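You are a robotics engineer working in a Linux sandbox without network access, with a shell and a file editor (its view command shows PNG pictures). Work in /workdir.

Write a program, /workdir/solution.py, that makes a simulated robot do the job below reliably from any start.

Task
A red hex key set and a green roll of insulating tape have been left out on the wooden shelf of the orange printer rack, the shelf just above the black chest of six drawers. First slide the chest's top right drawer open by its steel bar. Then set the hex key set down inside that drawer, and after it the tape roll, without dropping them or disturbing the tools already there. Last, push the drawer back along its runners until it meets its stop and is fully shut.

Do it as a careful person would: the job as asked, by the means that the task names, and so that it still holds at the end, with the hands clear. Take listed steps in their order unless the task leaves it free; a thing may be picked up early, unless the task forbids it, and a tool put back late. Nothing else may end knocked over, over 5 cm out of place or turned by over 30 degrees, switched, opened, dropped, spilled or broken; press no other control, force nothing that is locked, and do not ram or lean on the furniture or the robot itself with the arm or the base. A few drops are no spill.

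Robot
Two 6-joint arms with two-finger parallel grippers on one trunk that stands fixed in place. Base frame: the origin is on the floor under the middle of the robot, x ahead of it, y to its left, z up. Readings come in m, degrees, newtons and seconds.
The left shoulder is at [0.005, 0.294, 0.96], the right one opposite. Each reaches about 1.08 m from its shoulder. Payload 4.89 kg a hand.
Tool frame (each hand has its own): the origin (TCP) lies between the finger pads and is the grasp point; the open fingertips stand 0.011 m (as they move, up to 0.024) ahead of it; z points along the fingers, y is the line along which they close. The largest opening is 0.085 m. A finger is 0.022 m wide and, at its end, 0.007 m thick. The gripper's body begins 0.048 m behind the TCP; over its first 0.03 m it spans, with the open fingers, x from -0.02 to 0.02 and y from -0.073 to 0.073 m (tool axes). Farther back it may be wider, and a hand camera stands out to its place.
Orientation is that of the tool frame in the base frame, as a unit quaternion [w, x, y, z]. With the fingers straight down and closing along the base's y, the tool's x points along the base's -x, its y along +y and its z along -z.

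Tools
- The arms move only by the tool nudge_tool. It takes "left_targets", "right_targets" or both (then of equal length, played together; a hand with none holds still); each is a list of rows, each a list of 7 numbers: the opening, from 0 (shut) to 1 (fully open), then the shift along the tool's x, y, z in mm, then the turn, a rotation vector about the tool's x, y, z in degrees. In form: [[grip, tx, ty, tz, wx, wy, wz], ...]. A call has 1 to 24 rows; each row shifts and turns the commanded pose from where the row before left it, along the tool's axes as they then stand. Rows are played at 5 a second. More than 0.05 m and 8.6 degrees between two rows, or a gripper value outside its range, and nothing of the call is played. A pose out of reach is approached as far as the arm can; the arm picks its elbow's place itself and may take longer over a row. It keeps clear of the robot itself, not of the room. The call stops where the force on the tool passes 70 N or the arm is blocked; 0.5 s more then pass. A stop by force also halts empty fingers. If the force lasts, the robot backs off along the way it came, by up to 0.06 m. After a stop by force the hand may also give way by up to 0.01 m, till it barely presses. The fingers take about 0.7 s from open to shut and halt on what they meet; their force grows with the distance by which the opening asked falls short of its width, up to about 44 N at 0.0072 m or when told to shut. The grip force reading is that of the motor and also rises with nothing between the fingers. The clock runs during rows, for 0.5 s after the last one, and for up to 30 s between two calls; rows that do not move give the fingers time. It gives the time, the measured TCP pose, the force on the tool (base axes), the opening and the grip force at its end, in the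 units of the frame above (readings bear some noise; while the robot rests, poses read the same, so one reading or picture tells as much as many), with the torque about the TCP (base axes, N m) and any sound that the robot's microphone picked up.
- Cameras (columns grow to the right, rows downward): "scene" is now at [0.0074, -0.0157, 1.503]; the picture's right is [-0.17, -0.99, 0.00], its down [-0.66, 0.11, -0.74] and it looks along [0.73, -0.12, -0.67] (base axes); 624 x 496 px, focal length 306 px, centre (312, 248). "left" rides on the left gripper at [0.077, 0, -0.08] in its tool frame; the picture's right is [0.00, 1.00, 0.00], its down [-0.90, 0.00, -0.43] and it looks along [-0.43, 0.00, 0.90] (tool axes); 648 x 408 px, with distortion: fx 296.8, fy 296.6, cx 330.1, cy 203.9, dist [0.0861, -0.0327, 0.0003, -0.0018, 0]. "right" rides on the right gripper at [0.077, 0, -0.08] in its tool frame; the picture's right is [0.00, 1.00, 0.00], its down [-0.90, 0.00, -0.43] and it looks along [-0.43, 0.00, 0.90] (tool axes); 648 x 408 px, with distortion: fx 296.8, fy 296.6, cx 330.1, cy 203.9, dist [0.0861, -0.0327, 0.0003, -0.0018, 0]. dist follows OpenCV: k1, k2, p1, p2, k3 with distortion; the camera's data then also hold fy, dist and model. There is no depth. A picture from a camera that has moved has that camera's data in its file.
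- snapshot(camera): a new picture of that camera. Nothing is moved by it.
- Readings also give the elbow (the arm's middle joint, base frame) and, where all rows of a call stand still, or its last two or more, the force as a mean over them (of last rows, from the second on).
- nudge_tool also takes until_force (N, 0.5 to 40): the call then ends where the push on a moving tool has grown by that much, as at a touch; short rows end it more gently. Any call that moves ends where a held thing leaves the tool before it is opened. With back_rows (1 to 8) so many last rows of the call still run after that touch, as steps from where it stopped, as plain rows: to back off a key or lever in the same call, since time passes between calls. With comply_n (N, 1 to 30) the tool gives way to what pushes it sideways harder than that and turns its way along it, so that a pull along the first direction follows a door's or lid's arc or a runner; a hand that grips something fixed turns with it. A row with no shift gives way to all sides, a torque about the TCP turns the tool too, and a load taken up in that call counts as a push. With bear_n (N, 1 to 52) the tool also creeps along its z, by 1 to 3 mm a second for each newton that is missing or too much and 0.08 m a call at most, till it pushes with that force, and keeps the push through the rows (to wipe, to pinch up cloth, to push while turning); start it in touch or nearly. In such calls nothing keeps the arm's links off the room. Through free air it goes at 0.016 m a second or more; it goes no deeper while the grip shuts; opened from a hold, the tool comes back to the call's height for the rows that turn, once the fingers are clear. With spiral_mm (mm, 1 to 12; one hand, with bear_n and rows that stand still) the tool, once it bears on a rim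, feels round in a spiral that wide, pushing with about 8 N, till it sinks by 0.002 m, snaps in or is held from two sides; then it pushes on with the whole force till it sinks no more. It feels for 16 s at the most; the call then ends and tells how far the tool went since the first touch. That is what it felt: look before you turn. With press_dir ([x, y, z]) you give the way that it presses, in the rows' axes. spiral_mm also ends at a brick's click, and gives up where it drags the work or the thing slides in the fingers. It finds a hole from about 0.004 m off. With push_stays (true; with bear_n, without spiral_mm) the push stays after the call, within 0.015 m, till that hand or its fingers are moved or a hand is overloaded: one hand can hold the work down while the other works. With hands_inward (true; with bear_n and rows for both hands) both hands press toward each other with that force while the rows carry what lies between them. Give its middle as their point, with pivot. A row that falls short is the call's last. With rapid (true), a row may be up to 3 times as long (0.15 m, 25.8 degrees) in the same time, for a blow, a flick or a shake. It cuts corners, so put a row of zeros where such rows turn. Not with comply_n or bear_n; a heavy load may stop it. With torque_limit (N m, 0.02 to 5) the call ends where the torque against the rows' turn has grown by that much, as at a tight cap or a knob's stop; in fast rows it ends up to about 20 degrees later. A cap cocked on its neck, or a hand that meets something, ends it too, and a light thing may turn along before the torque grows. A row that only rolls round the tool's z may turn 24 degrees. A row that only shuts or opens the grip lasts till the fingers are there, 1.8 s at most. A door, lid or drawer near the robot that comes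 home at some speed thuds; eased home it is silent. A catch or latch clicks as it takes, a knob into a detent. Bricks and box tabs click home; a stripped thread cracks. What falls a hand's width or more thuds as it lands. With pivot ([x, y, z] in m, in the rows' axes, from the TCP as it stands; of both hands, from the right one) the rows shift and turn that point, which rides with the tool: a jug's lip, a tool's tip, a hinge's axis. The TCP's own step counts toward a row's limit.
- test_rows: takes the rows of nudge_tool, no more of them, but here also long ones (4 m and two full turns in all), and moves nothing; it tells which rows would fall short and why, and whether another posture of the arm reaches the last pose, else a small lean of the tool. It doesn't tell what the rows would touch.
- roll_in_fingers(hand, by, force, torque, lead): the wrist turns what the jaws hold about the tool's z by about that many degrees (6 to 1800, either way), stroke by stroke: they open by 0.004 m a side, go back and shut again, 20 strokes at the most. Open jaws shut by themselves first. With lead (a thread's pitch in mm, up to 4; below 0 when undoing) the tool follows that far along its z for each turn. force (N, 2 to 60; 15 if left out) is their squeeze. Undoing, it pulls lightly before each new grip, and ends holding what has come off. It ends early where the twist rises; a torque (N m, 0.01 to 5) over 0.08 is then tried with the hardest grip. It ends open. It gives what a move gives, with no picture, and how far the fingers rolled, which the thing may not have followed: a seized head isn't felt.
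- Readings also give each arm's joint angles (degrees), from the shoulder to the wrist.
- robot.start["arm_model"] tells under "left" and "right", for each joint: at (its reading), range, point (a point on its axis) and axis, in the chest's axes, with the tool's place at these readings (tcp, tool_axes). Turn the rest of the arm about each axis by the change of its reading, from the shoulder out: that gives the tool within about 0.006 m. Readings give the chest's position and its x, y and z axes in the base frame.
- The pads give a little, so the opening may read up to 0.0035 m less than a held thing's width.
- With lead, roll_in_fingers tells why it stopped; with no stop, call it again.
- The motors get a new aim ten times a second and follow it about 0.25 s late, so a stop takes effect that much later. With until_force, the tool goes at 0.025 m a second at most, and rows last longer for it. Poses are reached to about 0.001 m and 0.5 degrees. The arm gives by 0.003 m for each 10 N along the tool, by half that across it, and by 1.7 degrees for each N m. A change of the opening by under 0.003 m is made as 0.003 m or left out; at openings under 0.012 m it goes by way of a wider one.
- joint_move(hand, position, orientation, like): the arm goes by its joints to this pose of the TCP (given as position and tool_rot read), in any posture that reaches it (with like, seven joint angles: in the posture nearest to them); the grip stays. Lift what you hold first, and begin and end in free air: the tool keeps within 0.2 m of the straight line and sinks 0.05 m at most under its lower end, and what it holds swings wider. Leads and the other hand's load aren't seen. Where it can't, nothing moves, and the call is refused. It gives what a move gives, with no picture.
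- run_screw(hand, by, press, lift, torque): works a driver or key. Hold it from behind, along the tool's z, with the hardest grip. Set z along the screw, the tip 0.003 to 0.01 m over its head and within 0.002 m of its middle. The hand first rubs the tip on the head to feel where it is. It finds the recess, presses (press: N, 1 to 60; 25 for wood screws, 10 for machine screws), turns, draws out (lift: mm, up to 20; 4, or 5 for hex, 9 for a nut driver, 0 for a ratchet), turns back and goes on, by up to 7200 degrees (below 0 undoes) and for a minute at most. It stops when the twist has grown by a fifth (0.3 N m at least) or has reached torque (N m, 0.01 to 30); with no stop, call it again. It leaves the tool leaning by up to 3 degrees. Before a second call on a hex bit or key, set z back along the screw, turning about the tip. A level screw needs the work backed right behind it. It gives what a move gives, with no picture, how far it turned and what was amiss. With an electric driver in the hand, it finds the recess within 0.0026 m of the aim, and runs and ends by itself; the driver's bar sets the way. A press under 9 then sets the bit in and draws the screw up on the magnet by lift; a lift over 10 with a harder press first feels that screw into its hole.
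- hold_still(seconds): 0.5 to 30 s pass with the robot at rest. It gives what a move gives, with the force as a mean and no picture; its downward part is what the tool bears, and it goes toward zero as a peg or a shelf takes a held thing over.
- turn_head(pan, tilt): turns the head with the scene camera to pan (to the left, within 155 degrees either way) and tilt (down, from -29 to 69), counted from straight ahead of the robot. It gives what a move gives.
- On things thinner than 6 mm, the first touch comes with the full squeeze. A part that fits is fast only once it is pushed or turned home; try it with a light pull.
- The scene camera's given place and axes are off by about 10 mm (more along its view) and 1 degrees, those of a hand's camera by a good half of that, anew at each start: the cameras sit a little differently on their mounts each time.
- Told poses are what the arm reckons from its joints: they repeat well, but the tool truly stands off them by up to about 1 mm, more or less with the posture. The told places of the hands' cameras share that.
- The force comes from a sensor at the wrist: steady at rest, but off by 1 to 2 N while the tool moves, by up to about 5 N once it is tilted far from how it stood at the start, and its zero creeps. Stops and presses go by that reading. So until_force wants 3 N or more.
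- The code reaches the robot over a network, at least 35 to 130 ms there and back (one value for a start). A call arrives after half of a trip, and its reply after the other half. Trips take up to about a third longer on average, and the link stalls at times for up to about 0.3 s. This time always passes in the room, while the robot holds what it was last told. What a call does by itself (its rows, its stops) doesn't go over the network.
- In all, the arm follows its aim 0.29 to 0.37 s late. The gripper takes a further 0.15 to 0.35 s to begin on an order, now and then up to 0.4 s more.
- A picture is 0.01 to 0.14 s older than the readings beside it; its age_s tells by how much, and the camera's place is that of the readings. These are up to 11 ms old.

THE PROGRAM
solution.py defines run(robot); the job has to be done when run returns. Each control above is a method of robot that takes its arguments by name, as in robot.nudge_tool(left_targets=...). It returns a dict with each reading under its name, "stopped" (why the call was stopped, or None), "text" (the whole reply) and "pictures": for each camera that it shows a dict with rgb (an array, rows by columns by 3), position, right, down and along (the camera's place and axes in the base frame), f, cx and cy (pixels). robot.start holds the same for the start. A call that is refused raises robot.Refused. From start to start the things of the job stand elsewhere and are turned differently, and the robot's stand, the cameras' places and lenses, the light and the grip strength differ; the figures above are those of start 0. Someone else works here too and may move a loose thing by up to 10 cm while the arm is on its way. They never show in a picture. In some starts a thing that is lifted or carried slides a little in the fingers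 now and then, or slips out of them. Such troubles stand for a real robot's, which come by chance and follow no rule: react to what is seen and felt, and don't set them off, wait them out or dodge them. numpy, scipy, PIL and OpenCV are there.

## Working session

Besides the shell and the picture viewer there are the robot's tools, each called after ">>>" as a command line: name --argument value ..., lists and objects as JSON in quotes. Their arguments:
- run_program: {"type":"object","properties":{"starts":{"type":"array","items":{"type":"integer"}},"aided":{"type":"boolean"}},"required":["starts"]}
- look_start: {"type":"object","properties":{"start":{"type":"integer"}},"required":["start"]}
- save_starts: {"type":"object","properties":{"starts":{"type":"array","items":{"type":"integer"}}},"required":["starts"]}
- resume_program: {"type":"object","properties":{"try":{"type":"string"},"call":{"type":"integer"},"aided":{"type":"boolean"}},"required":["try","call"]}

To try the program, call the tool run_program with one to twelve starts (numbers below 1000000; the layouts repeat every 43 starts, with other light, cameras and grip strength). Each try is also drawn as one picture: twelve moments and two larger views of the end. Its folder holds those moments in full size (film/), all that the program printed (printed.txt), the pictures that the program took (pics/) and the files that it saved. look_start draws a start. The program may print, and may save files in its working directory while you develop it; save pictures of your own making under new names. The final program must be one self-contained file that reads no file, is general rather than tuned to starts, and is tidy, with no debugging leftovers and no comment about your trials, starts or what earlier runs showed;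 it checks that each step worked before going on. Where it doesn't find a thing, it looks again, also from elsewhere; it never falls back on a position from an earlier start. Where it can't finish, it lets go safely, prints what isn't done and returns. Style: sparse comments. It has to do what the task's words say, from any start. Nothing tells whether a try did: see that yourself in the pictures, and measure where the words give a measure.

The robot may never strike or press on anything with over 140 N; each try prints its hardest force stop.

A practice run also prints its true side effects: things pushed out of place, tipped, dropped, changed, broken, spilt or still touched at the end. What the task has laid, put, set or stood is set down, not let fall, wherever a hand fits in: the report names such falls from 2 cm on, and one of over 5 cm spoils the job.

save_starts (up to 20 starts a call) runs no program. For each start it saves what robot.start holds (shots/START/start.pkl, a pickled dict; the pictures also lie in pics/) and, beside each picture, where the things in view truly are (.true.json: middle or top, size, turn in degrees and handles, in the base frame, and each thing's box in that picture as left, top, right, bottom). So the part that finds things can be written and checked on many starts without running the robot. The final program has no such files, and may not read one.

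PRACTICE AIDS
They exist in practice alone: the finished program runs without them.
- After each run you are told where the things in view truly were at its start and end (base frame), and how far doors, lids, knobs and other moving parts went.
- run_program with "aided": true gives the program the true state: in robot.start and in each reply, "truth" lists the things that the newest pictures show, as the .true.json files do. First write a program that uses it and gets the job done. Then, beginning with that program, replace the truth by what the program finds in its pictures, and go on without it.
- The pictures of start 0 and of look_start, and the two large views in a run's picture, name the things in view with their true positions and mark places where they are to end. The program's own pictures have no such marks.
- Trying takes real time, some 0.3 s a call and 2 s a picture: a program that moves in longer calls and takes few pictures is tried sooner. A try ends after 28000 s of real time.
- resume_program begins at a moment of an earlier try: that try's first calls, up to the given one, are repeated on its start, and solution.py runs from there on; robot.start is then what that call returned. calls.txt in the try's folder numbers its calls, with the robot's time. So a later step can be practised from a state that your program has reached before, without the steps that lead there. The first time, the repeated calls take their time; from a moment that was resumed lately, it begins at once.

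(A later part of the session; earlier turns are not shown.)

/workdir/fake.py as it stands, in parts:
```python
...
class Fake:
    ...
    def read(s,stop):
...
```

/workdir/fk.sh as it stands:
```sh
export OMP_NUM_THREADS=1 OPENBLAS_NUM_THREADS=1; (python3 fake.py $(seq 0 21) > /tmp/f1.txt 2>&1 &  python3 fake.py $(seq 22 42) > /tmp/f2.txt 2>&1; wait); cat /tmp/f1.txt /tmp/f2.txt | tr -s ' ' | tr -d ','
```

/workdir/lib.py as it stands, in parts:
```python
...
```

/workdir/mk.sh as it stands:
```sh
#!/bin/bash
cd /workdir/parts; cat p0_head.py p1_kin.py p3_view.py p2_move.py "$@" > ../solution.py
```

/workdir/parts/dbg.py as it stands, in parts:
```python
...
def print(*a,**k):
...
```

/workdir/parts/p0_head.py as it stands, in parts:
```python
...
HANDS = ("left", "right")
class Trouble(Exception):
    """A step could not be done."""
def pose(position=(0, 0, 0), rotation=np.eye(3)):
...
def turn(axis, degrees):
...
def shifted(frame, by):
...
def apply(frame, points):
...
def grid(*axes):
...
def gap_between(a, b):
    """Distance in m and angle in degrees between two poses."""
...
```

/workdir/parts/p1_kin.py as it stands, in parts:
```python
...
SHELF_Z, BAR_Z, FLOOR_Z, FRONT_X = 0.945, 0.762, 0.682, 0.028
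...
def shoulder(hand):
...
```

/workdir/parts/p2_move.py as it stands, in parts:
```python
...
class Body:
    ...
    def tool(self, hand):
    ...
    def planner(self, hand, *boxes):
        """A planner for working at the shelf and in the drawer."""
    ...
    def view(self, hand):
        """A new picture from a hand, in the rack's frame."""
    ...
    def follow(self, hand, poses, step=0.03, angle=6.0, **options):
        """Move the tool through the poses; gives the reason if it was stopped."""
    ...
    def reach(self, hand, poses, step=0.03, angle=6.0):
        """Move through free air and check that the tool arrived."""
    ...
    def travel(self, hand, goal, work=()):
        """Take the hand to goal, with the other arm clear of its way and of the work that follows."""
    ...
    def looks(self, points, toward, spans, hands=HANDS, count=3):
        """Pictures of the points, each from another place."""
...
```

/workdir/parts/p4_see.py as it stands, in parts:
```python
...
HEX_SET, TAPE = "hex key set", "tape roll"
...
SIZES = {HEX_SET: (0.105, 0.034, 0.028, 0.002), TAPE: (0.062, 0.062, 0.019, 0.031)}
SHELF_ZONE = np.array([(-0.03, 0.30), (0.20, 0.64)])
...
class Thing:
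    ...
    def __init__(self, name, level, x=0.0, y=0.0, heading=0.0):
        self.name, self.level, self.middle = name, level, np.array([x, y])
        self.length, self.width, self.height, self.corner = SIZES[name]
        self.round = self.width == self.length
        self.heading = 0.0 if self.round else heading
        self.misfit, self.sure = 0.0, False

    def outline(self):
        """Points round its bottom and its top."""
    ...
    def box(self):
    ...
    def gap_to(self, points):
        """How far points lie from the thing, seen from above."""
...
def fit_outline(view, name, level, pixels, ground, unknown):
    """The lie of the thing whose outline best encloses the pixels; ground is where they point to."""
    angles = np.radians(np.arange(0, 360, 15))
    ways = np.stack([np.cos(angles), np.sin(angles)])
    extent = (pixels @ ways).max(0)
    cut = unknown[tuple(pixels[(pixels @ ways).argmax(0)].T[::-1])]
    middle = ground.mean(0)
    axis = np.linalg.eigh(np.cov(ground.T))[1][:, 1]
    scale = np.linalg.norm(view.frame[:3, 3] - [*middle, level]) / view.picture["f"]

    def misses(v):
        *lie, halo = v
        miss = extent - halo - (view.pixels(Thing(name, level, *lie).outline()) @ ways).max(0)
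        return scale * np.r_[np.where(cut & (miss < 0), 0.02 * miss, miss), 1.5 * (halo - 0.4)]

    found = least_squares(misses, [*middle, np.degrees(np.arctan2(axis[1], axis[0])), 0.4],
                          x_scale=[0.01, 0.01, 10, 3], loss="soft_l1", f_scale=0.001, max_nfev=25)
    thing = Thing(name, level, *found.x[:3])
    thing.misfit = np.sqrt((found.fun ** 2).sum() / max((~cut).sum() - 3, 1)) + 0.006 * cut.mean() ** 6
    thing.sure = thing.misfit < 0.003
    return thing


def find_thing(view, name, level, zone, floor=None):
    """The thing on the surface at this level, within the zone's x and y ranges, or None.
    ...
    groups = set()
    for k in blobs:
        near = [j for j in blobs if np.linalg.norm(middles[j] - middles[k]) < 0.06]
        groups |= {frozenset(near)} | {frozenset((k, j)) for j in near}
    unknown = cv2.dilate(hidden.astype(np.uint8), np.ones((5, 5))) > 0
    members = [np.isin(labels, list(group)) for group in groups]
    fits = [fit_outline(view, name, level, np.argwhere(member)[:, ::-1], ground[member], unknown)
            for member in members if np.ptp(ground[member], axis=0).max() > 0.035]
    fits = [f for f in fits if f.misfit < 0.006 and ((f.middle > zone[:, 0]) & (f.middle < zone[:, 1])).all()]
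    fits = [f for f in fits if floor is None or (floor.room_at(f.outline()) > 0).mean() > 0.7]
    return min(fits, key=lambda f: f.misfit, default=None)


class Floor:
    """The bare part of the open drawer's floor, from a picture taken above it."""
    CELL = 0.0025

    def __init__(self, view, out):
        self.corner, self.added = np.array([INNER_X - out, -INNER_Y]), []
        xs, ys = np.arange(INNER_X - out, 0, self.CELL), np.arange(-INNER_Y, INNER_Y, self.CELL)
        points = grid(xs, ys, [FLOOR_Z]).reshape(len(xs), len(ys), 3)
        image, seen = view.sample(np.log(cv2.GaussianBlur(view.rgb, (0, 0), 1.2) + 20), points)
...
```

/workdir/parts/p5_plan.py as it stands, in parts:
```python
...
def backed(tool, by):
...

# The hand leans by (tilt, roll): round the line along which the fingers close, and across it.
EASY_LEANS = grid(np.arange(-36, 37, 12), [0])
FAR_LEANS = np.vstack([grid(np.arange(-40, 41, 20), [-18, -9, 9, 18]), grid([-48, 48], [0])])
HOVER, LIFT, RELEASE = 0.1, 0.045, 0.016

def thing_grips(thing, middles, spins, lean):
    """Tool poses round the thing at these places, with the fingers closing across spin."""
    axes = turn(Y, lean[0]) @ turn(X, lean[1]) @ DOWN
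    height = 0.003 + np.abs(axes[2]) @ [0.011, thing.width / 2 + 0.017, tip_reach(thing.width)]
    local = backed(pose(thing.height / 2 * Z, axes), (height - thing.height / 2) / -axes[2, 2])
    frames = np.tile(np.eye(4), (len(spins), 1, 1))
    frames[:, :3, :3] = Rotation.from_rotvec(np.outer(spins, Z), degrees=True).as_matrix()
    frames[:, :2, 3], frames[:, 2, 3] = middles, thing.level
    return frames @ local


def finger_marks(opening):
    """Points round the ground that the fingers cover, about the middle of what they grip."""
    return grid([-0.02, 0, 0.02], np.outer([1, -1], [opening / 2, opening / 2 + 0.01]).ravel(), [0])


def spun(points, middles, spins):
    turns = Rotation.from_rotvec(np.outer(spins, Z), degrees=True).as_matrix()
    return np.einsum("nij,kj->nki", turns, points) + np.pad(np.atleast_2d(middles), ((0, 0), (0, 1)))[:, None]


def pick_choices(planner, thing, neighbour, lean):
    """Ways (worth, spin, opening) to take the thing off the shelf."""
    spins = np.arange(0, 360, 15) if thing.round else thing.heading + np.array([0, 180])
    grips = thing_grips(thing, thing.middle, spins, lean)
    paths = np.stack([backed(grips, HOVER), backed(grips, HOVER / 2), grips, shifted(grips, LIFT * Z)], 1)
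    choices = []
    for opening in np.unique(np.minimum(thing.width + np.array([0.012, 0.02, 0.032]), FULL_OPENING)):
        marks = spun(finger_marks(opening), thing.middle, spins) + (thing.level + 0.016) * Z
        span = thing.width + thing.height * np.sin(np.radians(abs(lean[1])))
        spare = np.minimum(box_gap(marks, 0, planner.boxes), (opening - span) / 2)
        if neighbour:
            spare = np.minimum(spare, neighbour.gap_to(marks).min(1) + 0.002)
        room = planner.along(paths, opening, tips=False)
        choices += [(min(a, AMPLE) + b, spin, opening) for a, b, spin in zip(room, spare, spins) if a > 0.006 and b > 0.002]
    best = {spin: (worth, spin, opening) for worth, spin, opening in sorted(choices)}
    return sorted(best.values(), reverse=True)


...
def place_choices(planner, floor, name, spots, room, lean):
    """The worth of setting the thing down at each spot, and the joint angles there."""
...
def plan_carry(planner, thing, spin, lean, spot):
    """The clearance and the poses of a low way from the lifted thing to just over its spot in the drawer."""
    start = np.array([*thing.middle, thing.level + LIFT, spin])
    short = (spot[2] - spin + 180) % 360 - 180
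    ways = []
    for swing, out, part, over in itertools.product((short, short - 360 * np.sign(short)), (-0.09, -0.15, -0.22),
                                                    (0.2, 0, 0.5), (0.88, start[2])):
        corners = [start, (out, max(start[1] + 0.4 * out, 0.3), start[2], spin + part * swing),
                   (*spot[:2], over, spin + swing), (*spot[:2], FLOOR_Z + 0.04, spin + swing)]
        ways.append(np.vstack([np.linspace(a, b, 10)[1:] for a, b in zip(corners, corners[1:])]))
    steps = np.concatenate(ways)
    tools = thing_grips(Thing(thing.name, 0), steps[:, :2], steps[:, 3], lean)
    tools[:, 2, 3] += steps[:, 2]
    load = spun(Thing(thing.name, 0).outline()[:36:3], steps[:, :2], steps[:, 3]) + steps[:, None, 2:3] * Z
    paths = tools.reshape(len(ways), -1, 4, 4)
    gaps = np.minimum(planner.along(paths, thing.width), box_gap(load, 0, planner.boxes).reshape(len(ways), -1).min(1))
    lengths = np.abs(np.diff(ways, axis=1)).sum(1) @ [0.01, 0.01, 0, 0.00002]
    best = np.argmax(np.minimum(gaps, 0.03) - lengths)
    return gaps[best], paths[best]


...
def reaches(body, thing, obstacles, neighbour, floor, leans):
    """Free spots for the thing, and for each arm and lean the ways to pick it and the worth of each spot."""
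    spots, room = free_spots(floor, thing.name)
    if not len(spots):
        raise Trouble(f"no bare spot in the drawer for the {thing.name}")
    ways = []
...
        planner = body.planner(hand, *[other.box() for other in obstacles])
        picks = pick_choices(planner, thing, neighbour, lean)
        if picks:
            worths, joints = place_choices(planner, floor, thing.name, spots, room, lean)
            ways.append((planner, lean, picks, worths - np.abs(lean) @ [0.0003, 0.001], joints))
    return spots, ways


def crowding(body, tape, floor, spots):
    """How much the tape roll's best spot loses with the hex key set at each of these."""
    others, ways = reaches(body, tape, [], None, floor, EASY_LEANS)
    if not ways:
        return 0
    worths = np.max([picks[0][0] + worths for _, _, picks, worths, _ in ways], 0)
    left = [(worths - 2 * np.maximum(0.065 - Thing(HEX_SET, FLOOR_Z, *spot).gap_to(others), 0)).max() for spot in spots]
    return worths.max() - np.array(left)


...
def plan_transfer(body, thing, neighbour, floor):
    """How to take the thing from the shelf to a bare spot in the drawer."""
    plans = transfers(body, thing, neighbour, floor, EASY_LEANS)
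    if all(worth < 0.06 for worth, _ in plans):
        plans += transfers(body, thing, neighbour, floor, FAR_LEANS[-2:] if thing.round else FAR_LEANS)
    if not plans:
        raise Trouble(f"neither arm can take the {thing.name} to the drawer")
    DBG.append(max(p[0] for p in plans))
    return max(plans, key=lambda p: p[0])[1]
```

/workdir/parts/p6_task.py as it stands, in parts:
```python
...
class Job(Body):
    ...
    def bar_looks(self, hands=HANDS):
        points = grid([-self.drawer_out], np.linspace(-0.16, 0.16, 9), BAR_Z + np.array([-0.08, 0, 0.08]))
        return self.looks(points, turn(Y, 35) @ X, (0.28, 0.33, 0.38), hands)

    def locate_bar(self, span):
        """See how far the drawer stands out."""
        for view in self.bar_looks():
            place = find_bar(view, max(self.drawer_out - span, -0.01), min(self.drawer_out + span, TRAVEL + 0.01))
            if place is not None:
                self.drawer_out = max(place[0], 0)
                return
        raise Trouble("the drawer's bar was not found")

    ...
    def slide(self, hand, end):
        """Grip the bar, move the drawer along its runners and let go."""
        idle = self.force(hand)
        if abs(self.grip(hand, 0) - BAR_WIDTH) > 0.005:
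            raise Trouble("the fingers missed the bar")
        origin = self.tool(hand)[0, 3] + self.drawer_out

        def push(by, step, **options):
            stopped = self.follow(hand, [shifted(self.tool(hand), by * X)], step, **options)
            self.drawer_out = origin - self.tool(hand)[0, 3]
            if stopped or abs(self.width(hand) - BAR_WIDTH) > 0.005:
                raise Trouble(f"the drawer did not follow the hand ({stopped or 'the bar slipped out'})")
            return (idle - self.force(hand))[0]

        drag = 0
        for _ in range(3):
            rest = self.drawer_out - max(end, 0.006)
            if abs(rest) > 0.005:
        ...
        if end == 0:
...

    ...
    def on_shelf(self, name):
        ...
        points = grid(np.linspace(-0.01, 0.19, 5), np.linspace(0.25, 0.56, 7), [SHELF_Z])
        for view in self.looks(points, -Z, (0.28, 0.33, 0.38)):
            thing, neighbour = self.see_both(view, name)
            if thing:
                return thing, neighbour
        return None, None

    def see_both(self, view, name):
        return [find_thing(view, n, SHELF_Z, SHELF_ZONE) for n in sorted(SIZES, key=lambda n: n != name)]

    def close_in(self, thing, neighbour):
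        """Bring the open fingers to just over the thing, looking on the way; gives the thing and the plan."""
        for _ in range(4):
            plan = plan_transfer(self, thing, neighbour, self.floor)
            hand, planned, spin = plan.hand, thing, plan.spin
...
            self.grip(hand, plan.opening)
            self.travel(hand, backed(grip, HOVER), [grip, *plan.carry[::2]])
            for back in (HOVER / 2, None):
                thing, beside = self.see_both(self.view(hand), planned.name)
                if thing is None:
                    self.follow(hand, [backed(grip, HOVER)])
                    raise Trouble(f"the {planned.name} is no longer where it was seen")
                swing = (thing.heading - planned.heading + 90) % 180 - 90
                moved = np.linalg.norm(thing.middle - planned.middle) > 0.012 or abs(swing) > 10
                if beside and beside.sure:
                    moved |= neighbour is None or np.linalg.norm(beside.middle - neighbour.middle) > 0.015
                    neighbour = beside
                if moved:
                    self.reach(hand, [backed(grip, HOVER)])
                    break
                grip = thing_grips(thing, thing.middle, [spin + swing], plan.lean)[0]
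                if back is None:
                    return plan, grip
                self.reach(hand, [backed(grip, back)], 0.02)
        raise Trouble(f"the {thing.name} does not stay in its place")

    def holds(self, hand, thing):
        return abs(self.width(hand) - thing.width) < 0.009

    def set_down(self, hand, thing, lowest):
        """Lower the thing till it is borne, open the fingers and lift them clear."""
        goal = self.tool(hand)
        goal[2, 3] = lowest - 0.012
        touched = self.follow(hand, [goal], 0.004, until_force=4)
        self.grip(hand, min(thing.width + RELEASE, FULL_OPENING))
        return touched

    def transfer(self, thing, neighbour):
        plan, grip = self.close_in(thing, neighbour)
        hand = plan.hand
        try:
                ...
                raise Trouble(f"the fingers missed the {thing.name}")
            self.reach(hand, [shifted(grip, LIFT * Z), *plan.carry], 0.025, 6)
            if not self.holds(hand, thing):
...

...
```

```bash
cd /workdir && cut -c1-150 runs/009_start1/log.txt | sed -n '1,75p'; grep -v "^  t" runs/009_start32/log.txt | cut -c1-120 | sed -n '14,45p'
```

```text
calibrate (array([0.0035, 0.0025, 0.015 ]), np.float64(0.5308961868286133))
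calibrate (array([ 0.0012, -0.0069,  0.0086]), np.float64(0.5659908056259155))
find_rack (np.float64(170.4247225707002), np.float64(94.6022601656058))
  t 6.5 r 9 [-0.1598 -0.0003  0.9399] F [-0.7 -0.2  0.2] w 0.0853 [ -2  10 134 184  88  -2]  
view 1 right site [ 0.7634 -0.2962] 0.55 out 0.0000
refine_rack (array([-0.0014, -0.0003]), np.float64(-0.030120639517679876))
find_bar (array([-0.0028,  0.0005]), np.float64(12.290130714658517))
  t 9.0 r 1 [-0.1582 -0.0002  0.94  ] F [-0.6  0.1 -0.6] w 0.0283 [ -2  10 134 184  88  -2]  
  t 13.8 r 19 [-0.0712  0.0407  0.7682] F [0.1 1.9 2.2] w 0.0283 [ 19  75  95 254 138  92]  
  t 15.2 r 3 [-0.0195  0.0115  0.7637] F [-0.2  2.3  1.8] w 0.0283 [ 14  76  90 250 133  92]  
  t 17.6 r 8 [0.007  0.0113 0.763 ] F [-1.5  1.9  1.4] w 0.0283 [ 13  77  85 247 133  91] {'until_force': 4} stopped in row 8 (right hand): the force 
  t 18.5 r 1 [-0.0019  0.0009  0.7625] F [-0.3  2.1  3. ] w 0.0283 [ 12  77  86 248 132  91]  
  t 19.9 r 1 [-0.0022  0.0008  0.7619] F [0.4 2.7 2.1] w 0.012 [ 12  77  86 247 132  92]  
  t 22.1 r 7 [-0.076   0.0014  0.7619] F [11.7  3.7  2.1] w 0.012 [ 14  75  98 257 133  92] {'comply_n': 6} 
  t 23.0 r 1 [-0.076   0.0014  0.7619] F [3.  1.2 1.8] w 0.012 [ 14  75  98 257 133  92]  
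  t 24.6 r 1 [-0.0776  0.0017  0.7621] F [0.2 1.2 1.9] w 0.0283 [ 14  75  98 257 134  92]  
  t 27.1 r 9 [-0.0811  0.0062  0.7704] F [ 0.2  1.3 -0.3] w 0.0283 [ 13  48 112 193 128 102]  
  t 28.7 r 1 [-0.0816  0.0062  0.7699] F [-2.1  1.4 -0.2] w 0.012 [ 13  48 112 193 128 102]  
  t 33.5 r 20 [-0.3137  0.008   0.7703] F [11.9  4.8  1.3] w 0.012 [ 22  42 144 215 132 112] {'comply_n': 6} 
  t 34.4 r 1 [-0.3139  0.0081  0.7703] F [2.6 2.1 1.1] w 0.012 [ 22  42 144 215 132 112]  
  t 36.0 r 1 [-0.3156  0.0067  0.7702] F [ 0.6  1.4 -0.4] w 0.0276 [ 22  42 144 214 132 112]  
  t 37.9 r 6 [-0.36    0.0472  0.8227] F [0.3 1.3 0.2] w 0.0276 [ 31  26 147 192 136 124]  
  t 41.2 r 12 [-0.4055  0.0909  0.8967] F [ 0.3  0.8 -0.3] w 0.0276 [ 41   5 143 156 136  56]  
view 2 right site [ 0.7694 -0.2964] 0.52 out 0.3059
find_bar (array([0.3132, 0.0041]), np.float64(12.094370953704097))
  t 47.1 r 24 [-0.1962  0.0421  0.997 ] F [-0.5 -0.2 -1. ] w 0.0276 [   8    4  112  128  100 -137]  
  t 48.0 r 1 [-0.1891  0.0371  1.0047] F [-0.4  0.4 -0.6] w 0.0276 [   6    4  111  127   98 -145]  
view 3 right site [ 0.7694 -0.2964] 0.52 out 0.3132
  t 53.8 l 23 [-0.0126  0.4422  1.211 ] F [-0.2 -0.4  0.5] w 0.0853 [  11   20   66  112   89 -152]  
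view 4 left site [ 0.7694 -0.2964] 0.52 out 0.3132
find_thing hex [0.0535 0.4415] h179.8 mis 0.5
find_thing tap [0.0411 0.2935] h0.0 mis 0.5
plan_transfer (('left', np.float64(359.77528076557286), array([0, 0]), np.float64(0.066), array([-0.1402,  0.13  , 60.    ])), np.float64(0.1072947011
  t 57.6 l 1 [-0.0128  0.4421  1.2112] F [-0.5 -0.4  1.1] w 0.0663 [  11   20   66  112   89 -152]  
  t 63.2 r 24 [-0.3064 -0.0881  1.1612] F [ 0.2 -0.2 -0.6] w 0.0276 [-15 -15 100  85  90  -2]  
  t 64.2 r 1 [-0.3079 -0.0898  1.1624] F [0.3 0.4 0.1] w 0.0276 [-15 -15 100  85  90   0]  
  t 69.8 l 24 [0.0535 0.4416 1.0721] F [0.4 0.3 0.3] w 0.0663 [10 46 35 81 90 11]  
view 5 left site [ 0.7694 -0.2964] 0.52 out 0.3132
find_thing hex [0.0547 0.4463] h-180.4 mis 0.7
find_thing tap [0.0414 0.3023] h0.0 mis 0.4
  t 72.3 l 3 [0.0549 0.4467 1.0221] F [-0.1  0.2  0.5] w 0.0663 [10 46 44 89 90 10]  
view 6 left site [ 0.7694 -0.2964] 0.52 out 0.3132
find_thing hex [0.0807 0.4182] h178.7 mis 0.8
find_thing tap [0.0407 0.3021] h0.0 mis 0.9
  t 74.6 l 2 [0.0544 0.4459 1.0717] F [ 0.5 -0.2 -0.3] w 0.0663 [10 47 34 81 90 10]  
plan_transfer (('left', np.float64(358.68377818839576), array([-12,   0]), np.float64(0.066), array([ -0.1252,   0.055 , 300.    ])), np.float64(0.092
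  t 76.6 l 1 [0.0543 0.4459 1.0718] F [-0.  -0.6  0. ] w 0.0663 [10 47 34 81 90 10]  
  t 77.8 l 2 [0.0568 0.4195 1.0706] F [-0.1 -0.1  0. ] w 0.0663 [ 13  39  51 102  93  12]  
view 7 left site [ 0.7694 -0.2964] 0.52 out 0.3132
find_thing hex [0.1231 0.3743] h178.5 mis 0.6
find_thing tap [0.0423 0.3013] h0.0 mis 0.3
  t 79.9 l 1 [0.0571 0.4186 1.0711] F [-0.5 -0.3  0.5] w 0.0663 [ 13  40  50 102  93  12]  
plan_transfer (('left', np.float64(358.5483633450051), array([-12,   0]), np.float64(0.066), array([ -0.1252,   0.055 , 300.    ])), np.float64(0.0931
  t 81.8 l 1 [0.0571 0.4186 1.0715] F [-0.8 -0.2  0.3] w 0.0663 [ 13  40  50 102  93  12]  
  t 83.0 l 2 [0.0983 0.3744 1.0721] F [-0.1 -0.3  0.2] w 0.0663 [15 51 30 92 93 14]  
view 8 left site [ 0.7694 -0.2964] 0.52 out 0.3132
find_thing hex [0.1227 0.3737] h178.3 mis 0.8
find_thing tap [0.0425 0.3003] h0.0 mis 0.5
  t 85.5 l 3 [0.1097 0.3747 1.0217] F [-0.  -0.3  0.5] w 0.0663 [15 53 35 99 93 13]  
view 9 left site [ 0.7694 -0.2964] 0.52 out 0.3132
find_thing hex [0.1224 0.3735] h178.4 mis 0.8
find_thing tap [0.0425 0.3   ] h0.0 mis 2.5
  t 89.4 l 9 [0.1196 0.3729 0.9738] F [-0.1 -0.3  0.2] w 0.0663 [ 15  55  38 104  93  13] {'until_force': 5} 
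  t 91.6 l 1 [0.1195 0.3735 0.974 ] F [ 0.1 -0.   1. ] w 0.0359 [ 15  55  38 104  93  13]  
  t 97.2 l 24 [-0.1274  0.0574  0.9089] F [-0.3 -0.6 -0.7] w 0.0359 [ 39  53  50 115  86 -20]  
  t 99.3 l 7 [-0.1273  0.0578  0.7503] F [-0.2 -0.3 -1.2] w 0.0359 [ 38  63  56 130  85 -20]  
  t 102.5 l 13 [-0.1271  0.0575  0.7111] F [-0.5 -0.6 -0.6] w 0.0359 [ 38  66  56 133  85 -20] {'until_force': 4} stopped in row 13 (left hand): the f
  t 103.9 l 1 [-0.1281  0.0578  0.7112] F [-0.  -1.   0.9] w 0.0504 [ 38  66  56 133  85 -20]  
  t 106.0 l 7 [-0.1282  0.0576  0.8694] F [-0.6 -0.4  0.7] w 0.0504 [ 39  55  53 119  85 -20]  
  t 107.6 l 1 [-0.1282  0.0576  0.8699] F [-0.4 -0.1  0.8] w 0.0853 [ 39  55  53 119  85 -20]  
  t 109.4 r 5 [-0.2195 -0.2516  1.1777] F [ 0.   0.9 -0.7] w 0.0276 [-30   0  85  85  90   0]  
  t 114.0 l 18 [-0.1962  0.0096  0.9049] F [-0.1 -0.4  0.8] w 0.0853 [  48   55   47  112  102 -132]  
view 10 left site [ 0.7694 -0.2964] 0.52 out 0.3132
find_thing hex [-0.1277  0.0524] h120.2 mis 0.7
  t 119.1 l 17 [-0.0133  0.4436  1.2106] F [-0.2 -0.3  0.8] w 0.0853 [  11   20   67  113   88 -152]  
view 5 left site [0.6959 0.8692] 89.73 out 0.3105
find_thing hex [0.0946 0.4559] h-174.7 mis 0.9
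find_thing tap [0.0924 0.3685] h0.0 mis 0.3
view 6 left site [0.6959 0.8692] 89.73 out 0.3105
find_thing hex [0.0941 0.4559] h-174.8 mis 0.9
find_thing tap [0.0922 0.3688] h0.0 mis 0.3
view 7 left site [0.6959 0.8692] 89.73 out 0.3105
find_thing hex [-0.1516  0.1581] h60.0 mis 1.4
view 8 left site [0.6959 0.8692] 89.73 out 0.3105
find_thing tap [0.0926 0.3679] h0.0 mis 0.4
find_thing hex None
plan_transfer (('left', np.int64(345), array([0, 0]), np.float64(0.085), array([ -0.1525,   0.055 , 270.    ])), np.floa
view 9 left site [0.6959 0.8692] 89.73 out 0.3105
find_thing tap [0.092  0.3682] h0.0 mis 0.3
find_thing hex None
view 10 left site [0.6959 0.8692] 89.73 out 0.3105
find_thing tap [0.1511 0.3805] h0.0 mis 0.2
find_thing hex None
plan_transfer (('left', np.int64(15), array([-12,   0]), np.float64(0.085), array([ -0.1525,   0.055 , 270.    ])), np.f
view 11 left site [0.6959 0.8692] 89.73 out 0.3105
find_thing tap [0.1647 0.3831] h0.0 mis 0.3
find_thing hex None
plan_transfer (('left', np.int64(15), array([-24,   0]), np.float64(0.085), array([ -0.1525,   0.04  , 270.    ])), np.f
view 12 left site [0.6959 0.8692] 89.73 out 0.3105
find_thing tap [0.1646 0.383 ] h0.0 mis 0.3
find_thing hex None
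view 13 left site [0.6959 0.8692] 89.73 out 0.3105
find_thing tap [0.164  0.3836] h0.0 mis 0.3
find_thing hex None
view 14 left site [0.6959 0.8692] 89.73 out 0.3105
find_thing tap [-0.1536  0.0405] h0.0 mis 0.5
view 15 left site [0.6959 0.8692] 89.73 out 0.3105
```

```bash
cd /workdir && python3 - <<'E'
s=open('parts/p5_plan.py').read()
a=s.index("# The hand leans by");b=s.index("HOVER, LIFT")
s=s[:a]+'''# A grip's lean: its tilt about the line along which the fingers close, its roll across that line,
# and how far it is from the thing's middle.
EASY_LEANS = grid(np.arange(-36, 37, 12), [0], [0])
HARD_LEANS = {HEX_SET: np.vstack([grid(np.arange(-40, 41, 20), [-18, -9, 9, 18], [0]), grid([-48, 48], [0], [0]),
                                  grid(np.arange(-36, 37, 18), [0], [-0.033, 0.033])]),
              TAPE: np.vstack([grid([-48, 48], [0], [0]), grid(np.arange(-40, 41, 20), [-8, 8], [0])])}
'''+s[b:]
s=s.replace("backed(pose(thing.height / 2 * Z, axes),","backed(pose([lean[2], 0, thing.height / 2], axes),")
s=s.replace("marks = spun(finger_marks(opening), thing.middle, spins) + (thing.level + 0.016) * Z","marks = spun(finger_marks(opening, lean), thing.middle, spins) + (thing.level + 0.016) * Z")
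a=s.index("def finger_marks(");b=s.index("def spun(")
s=s[:a]+'''def finger_marks(opening, lean=(24, 0, 0)):
    """Points round the ground that the fingers cover, about the middle of what they grip."""
    half = 0.012 + 0.0003 * abs(lean[0])
    return grid(lean[2] + np.array([-half, 0, half]), np.outer([1, -1], [opening / 2, opening / 2 + 0.01]).ravel(), [0])


'''+s[b:]
s=s.replace("@ [0.0003, 0.001]","@ [0.0003, 0.001, 0.3]")
s=s.replace("FAR_LEANS[-2:] if thing.round else FAR_LEANS","HARD_LEANS[thing.name]")
open('parts/p5_plan.py','w').write(s)

s=open('parts/p6_task.py').read()
s=s.replace("        return self.looks(points, turn(Y, 35) @ X, (0.28, 0.33, 0.38), hands)","""        steepness = 35 if self.drawer_out < 0.1 else 50
        return self.looks(points, turn(Y, steepness) @ X, (0.26, 0.31, 0.36), hands)""")
s=s.replace('''                self.drawer_out = max(place[0], 0)
                return
''','''                if abs(place[0] - self.drawer_out) > 0.011:
                    self.drawer_out = max(place[0], 0)
                return
''')
s=s.replace('''"""See how far the drawer stands out."""''','''"""Check by eye how far the drawer stands out."""''')
s=s.replace('''        for view in self.looks(points, -Z, (0.28, 0.33, 0.38)):
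            thing, neighbour = self.see_both(view, name)
            if thing:
                return thing, neighbour
        return None, None

    def see_both(self, view, name):
        return [find_thing(view, n, SHELF_Z, SHELF_ZONE) for n in sorted(SIZES, key=lambda n: n != name)]
''','''        for view in self.looks(points, -Z, (0.28, 0.33, 0.38)):
            thing, neighbour = see_both(view, name)
            if thing:
                return thing, neighbour
        return None, None
''')
a=s.index("    def close_in(");b=s.index("    def holds(")
s=s[:a]+'''    def close_in(self, thing, neighbour):
        """Bring the open fingers round the thing, and start anew if it is seen to move; gives the plan."""
        for _ in range(6):
            plan = plan_transfer(self, thing, neighbour, self.floor)
            hand, spin = plan.hand, plan.spin
            grip = thing_grips(thing, thing.middle, [spin], plan.lean)[0]
            if self.asked[hand] != plan.opening:
                self.grip(hand, plan.opening)
            self.travel(hand, backed(grip, HOVER), [grip, *plan.carry[::2]])
            for back, allowed in ((HOVER / 2, 0.013), (0, 0.005), (None, 0.008)):
                seen, beside = see_both(self.view(hand), thing.name)
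                if seen is None and back is None:
                    return plan
                if seen is None:
                    self.reach(hand, [backed(grip, HOVER)])
                    raise Trouble(f"the {thing.name} is no longer where it was seen")
                swing = (seen.heading - thing.heading + 90) % 180 - 90
                moved = np.linalg.norm(seen.middle - thing.middle) > allowed or abs(swing) > 10
                thing, spin = seen, spin + swing
                if beside and back is not None:
                    moved |= neighbour is None or np.linalg.norm(beside.middle - neighbour.middle) > 0.015
                    neighbour = beside
                if moved:
                    break
                if back is None:
                    return plan
                grip = thing_grips(thing, thing.middle, [spin], plan.lean)[0]
                if back:
                    self.reach(hand, [backed(grip, back)], 0.02)
                else:
                    self.follow(hand, [backed(grip, HOVER / 2 - 0.01), grip], 0.006, until_force=5)
                    if gap_between(self.tool(hand), grip)[0] > 0.006:
                        break
            self.reach(hand, [backed(self.tool(hand), 0.03), backed(grip, HOVER)], 0.02)
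        raise Trouble(f"the fingers could not be brought round the {thing.name}")

'''+s[b:]
a=s.index("        plan, grip = self.close_in");b=s.index("            self.grip(hand, 0)\n            if not self.holds")
s=s[:a]+'''        plan = self.close_in(thing, neighbour)
        hand = plan.hand
        try:
'''+s[b:]
s=s.replace("[shifted(grip, LIFT * Z), *plan.carry]","[shifted(self.tool(hand), LIFT * Z), *plan.carry]")
open('parts/p6_task.py','w').write(s)

s=open('parts/p4_see.py').read()
s=s.replace('''class Floor:''','''def see_both(view, name):
    """The named thing and the other one, where the picture shows them on the shelf."""
    return [find_thing(view, n, SHELF_Z, SHELF_ZONE) for n in sorted(SIZES, key=lambda n: n != name)]


class Floor:''')
s=s.replace("        self.misfit, self.sure = 0.0, False\n","        self.misfit = 0.0\n").replace("    thing.sure = thing.misfit < 0.003\n","").replace("f.misfit < 0.006","f.misfit < 0.004")
open('parts/p4_see.py','w').write(s)
E
MOVE=1 bash fk.sh > /tmp/m1.txt; MOVE=2 bash fk.sh > /tmp/m2.txt;  cat /tmp/m1.txt /tmp/m2.txt | uniq | awk -F'|' '/cpu/{printf "%s; ", $1; next}{print}'
```

```text
0 ; 1 ; 2 ; 3 ; 4 ;  ('left' array([0.09 0.49 0.97]) array([ 5. 35. 73. 119. 94. -161.]))
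5 ; 6 ; 7 ;  ('left' array([-0.11 -0.18 0.87]) array([ 40. 60. 47. 123. 72. -47.]))
8 ; 9 ; 10 ; 11 ; 12 ; 13 ; 14 ; 15 ; neither arm can take the hex key set to the drawer
Not done: the hex key set was not put in the drawer
16 ; 17 ; neither arm can take the tape roll to the drawer
Not done: the tape roll was not put in the drawer
18 ; 19 ;  ('left' array([-0.14 0.08 0.71]) array([ 24. 62. 78. 171. 70. -30.]))
20 ; 21 ; 22 ; 23 ; 24 ; 25 ; 26 ; neither arm can take the tape roll to the drawer
Not done: the tape roll was not put in the drawer
27 ; 28 ; 29 ; 30 ; 31 ; 32 ; 33 ; 34 ; 35 ; 36 ; 37 ; 38 ; 39 ; 40 ; 41 ; 42 ; 0 ; 1 ; 2 ; 3 ;  ('right' array([0.03 0.5  0.97]) array([ 6. 49. 44. 93. 90. 11.]))
4 ;  ('left' array([0.06 0.48 0.97]) array([ 4. 35. 68. 104. 90. -14.]))
5 ; 6 ; 7 ; 8 ; 9 ; 10 ; 11 ; 12 ; 13 ; 14 ; 15 ; 16 ; 17 ; 18 ; 19 ; 20 ; 21 ; 22 ; 23 ; 24 ; 25 ; 26 ; neither arm can take the tape roll to the drawer
Not done: the tape roll was not put in the drawer
27 ; 28 ; 29 ; neither arm can take the hex key set to the drawer
Not done: the hex key set was not put in the drawer
30 ; 31 ; neither arm can take the hex key set to the drawer
Not done: the hex key set was not put in the drawer
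32 ; 33 ; 34 ; 35 ; 36 ; 37 ; 38 ; 39 ; 40 ; 41 ; 42 ; 
```

```bash
cd /workdir && cat > t.py <<'E'
from fake import *
for mv,n in ((1,16),(1,18),(1,27),(2,27),(2,30),(2,32)):
    F=Fake(n,mv*100+n);j=Job(F);j.site=F.site;j.drawer_out=.31
    print(n,[(t.middle.round(3),round(t.heading)) for t in F.things.values()],'gap %.3f'%F.things[HEX_SET].gap_to(F.things[TAPE].outline()).min())
    for nm,t in F.things.items():
        nb=F.things[TAPE] if nm==HEX_SET else None
        for h in HANDS:
            P=j.planner(h);sh=apply(F.I,shoulder(h));d=t.middle-sh[:2]
            if np.hypot(*d)>1.1: continue
            ok=[(l.tolist(),round(p[0][0],3)) for l in np.vstack([EASY_LEANS,HARD_LEANS[nm]]) for p in [pick_choices(P,t,nb,l)] if p]
            print('   ',nm[:3],h,'dist %.3f dir %.0f'%(np.hypot(*d),np.degrees(np.arctan2(d[1],d[0]))),len(ok),ok[:3])
E
python3 t.py
```

```text
16 [(array([0.07 , 0.523]), 166), (array([0.122, 0.282]), 0)] gap 0.181
    hex left dist 1.033 dir -32 0 []
    hex right dist 0.928 dir 19 0 []
    tap right dist 0.933 dir 4 10 [([-36, 0, 0], np.float64(0.031)), ([-24, 0, 0], np.float64(0.013)), ([24, 0, 0], np.float64(0.013))]
18 [(array([0.127, 0.387]), -59), (array([0.167, 0.29 ]), 0)] gap 0.021
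    hex left dist 0.989 dir -32 5 [([-36.0, 0.0, 0.0], np.float64(0.022)), ([36.0, 0.0, 0.0], np.float64(0.022)), ([-20.0, 18.0, 0.0], np.float64(0.032))]
    hex right dist 0.893 dir 20 9 [([-40.0, 9.0, 0.0], np.float64(0.037)), ([-40.0, 18.0, 0.0], np.float64(0.035)), ([-20.0, 9.0, 0.0], np.float64(0.025))]
    tap left dist 1.076 dir -36 0 []
    tap right dist 0.902 dir 14 1 [([48, 0, 0], np.float64(0.016))]
27 [(array([0.019, 0.407]), 30), (array([0.128, 0.27 ]), 0)] gap 0.125
    hex left dist 0.915 dir -16 26 [([-36.0, 0.0, 0.0], np.float64(0.056)), ([-24.0, 0.0, 0.0], np.float64(0.056)), ([24.0, 0.0, 0.0], np.float64(0.056))]
    hex right dist 1.053 dir 34 2 [([-48.0, 0.0, 0.0], np.float64(0.05)), ([-36.0, 0.0, -0.033], np.float64(0.056))]
    tap left dist 1.063 dir -22 0 []
    tap right dist 1.083 dir 24 0 []
27 [(array([0.021, 0.461]), 30), (array([0.14 , 0.326]), 0)] gap 0.129
    hex left dist 0.903 dir -13 30 [([-36.0, 0.0, 0.0], np.float64(0.056)), ([-24.0, 0.0, 0.0], np.float64(0.056)), ([-12.0, 0.0, 0.0], np.float64(0.025))]
    hex right dist 1.086 dir 36 0 []
    tap left dist 1.055 dir -19 1 [([48, 0, 0], np.float64(0.036))]
30 [(array([0.168, 0.433]), 118), (array([0.157, 0.272]), 0)] gap 0.078
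    hex left dist 0.896 dir -12 0 []
    hex right dist 1.096 dir 37 0 []
    tap left dist 0.932 dir -22 8 [([-36, 0, 0], np.float64(0.017)), ([-24, 0, 0], np.float64(0.013)), ([36, 0, 0], np.float64(0.017))]
    tap right dist 0.999 dir 30 0 []
32 [(array([0.089, 0.516]), -8), (array([0.059, 0.418]), 0)] gap 0.054
    hex left dist 0.551 dir -12 0 []
    tap left dist 0.552 dir -23 19 [([-36, 0, 0], np.float64(0.049)), ([-24, 0, 0], np.float64(0.052)), ([-12, 0, 0], np.float64(0.052))]
```

```bash
cd /workdir && python3 - <<'E'
s=open('parts/p5_plan.py').read()
a=s.index("HARD_LEANS = ");b=s.index("HOVER, LIFT")
s=s[:a]+'''HARD_LEANS = {HEX_SET: grid(np.arange(-48, 49, 12), [-18, -9, 0, 9, 18], [-0.033, 0, 0.033]),
              TAPE: grid(np.arange(-56, 57, 8), [-8, 0, 8], [0])}
'''+s[b:]
a=s.index("    ways = []\n    for hand, lean in");b=s.index("def crowding(")
s=s[:a]+'''    picks = []
    for hand, lean in itertools.product(HANDS, leans):
        planner = body.planner(hand, *[other.box() for other in obstacles])
        awkward = np.abs(lean) @ [0.0003, 0.001, 0.3]
        choices = [(worth - awkward, *rest) for worth, *rest in pick_choices(planner, thing, neighbour, lean)]
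        picks += [(planner, lean, choices)] if choices else []
    picks.sort(key=lambda p: -p[2][0][0])
    return spots, [(planner, lean, choices, *place_choices(planner, floor, thing.name, spots, room, lean))
                   for planner, lean, choices in picks[:24]]


'''+s[b:]
s=s.replace("in zip(room, spare, spins) if a > 0.006 and b > 0.002]","in zip(room, spare, spins) if a > 0.004 and b > 0.002]")
s=s.replace("[backed(grips, HOVER), backed(grips, HOVER / 2), grips, shifted(grips, LIFT * Z)]","[backed(grips, HOVER), backed(grips, HOVER / 2), grips, shifted(grips, LIFT * Z)]")
open('parts/p5_plan.py','w').write(s)
E
MOVE=1 python3 fake.py 16 18 27 | uniq;  MOVE=2 python3 fake.py 27 30 32 | uniq; ./mk.sh p4_see.py p5_plan.py p6_task.py dbg.py
```

```text
neither arm can take the hex key set to the drawer
Not done: the hex key set was not put in the drawer
16 | cpu 6 t 43 min 33
18 | cpu 7 t 154 min 5 | r [(15, 5, 0, 0.04), (30, 35, 0, 0.31)] w20 | l t[ 24. -18.   0.] o66 [-15   7  60] w86 | r t[-40  -8   0] o74 [-12 -20 270] w-16
     ('right', array([0.15, 0.29, 0.97]), array([  9.,  45.,  69., 153., 104.,   7.]))
neither arm can take the tape roll to the drawer
Not done: the tape roll was not put in the drawer
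27 | cpu 5 t 86 min 29 | r [(0, -8, 180, 0.08), (0, 35, 180, 0.31)] w43
neither arm can take the tape roll to the drawer
Not done: the tape roll was not put in the drawer
27 | cpu 5 t 91 min 18 | r [(0, -8, 180, 0.08), (0, 35, 180, 0.31)] w43
30 | cpu 6 t 141 min 17 | r [(0, 5, 180, 0.08), (-15, 50, 180, 0.31)] w28 | l t[ 0.    18.     0.033] o66 [-15   6   0] w56 | l t[-24   8   0] o74 [-15  15  60] w49
32 | cpu 6 t 126 min 4 | l [(-30, 0, 0, 0.15), (0, 35, 0, 0.31)] w29 | l t[ 0.    18.     0.033] o54 [-15   4 150] w28 | l t[12  0  0] o85 [-15  16 210] w100
     ('left', array([0.12, 0.5 , 0.98]), array([-83.,  17.,  97., 114., 108.,  -1.]))
```

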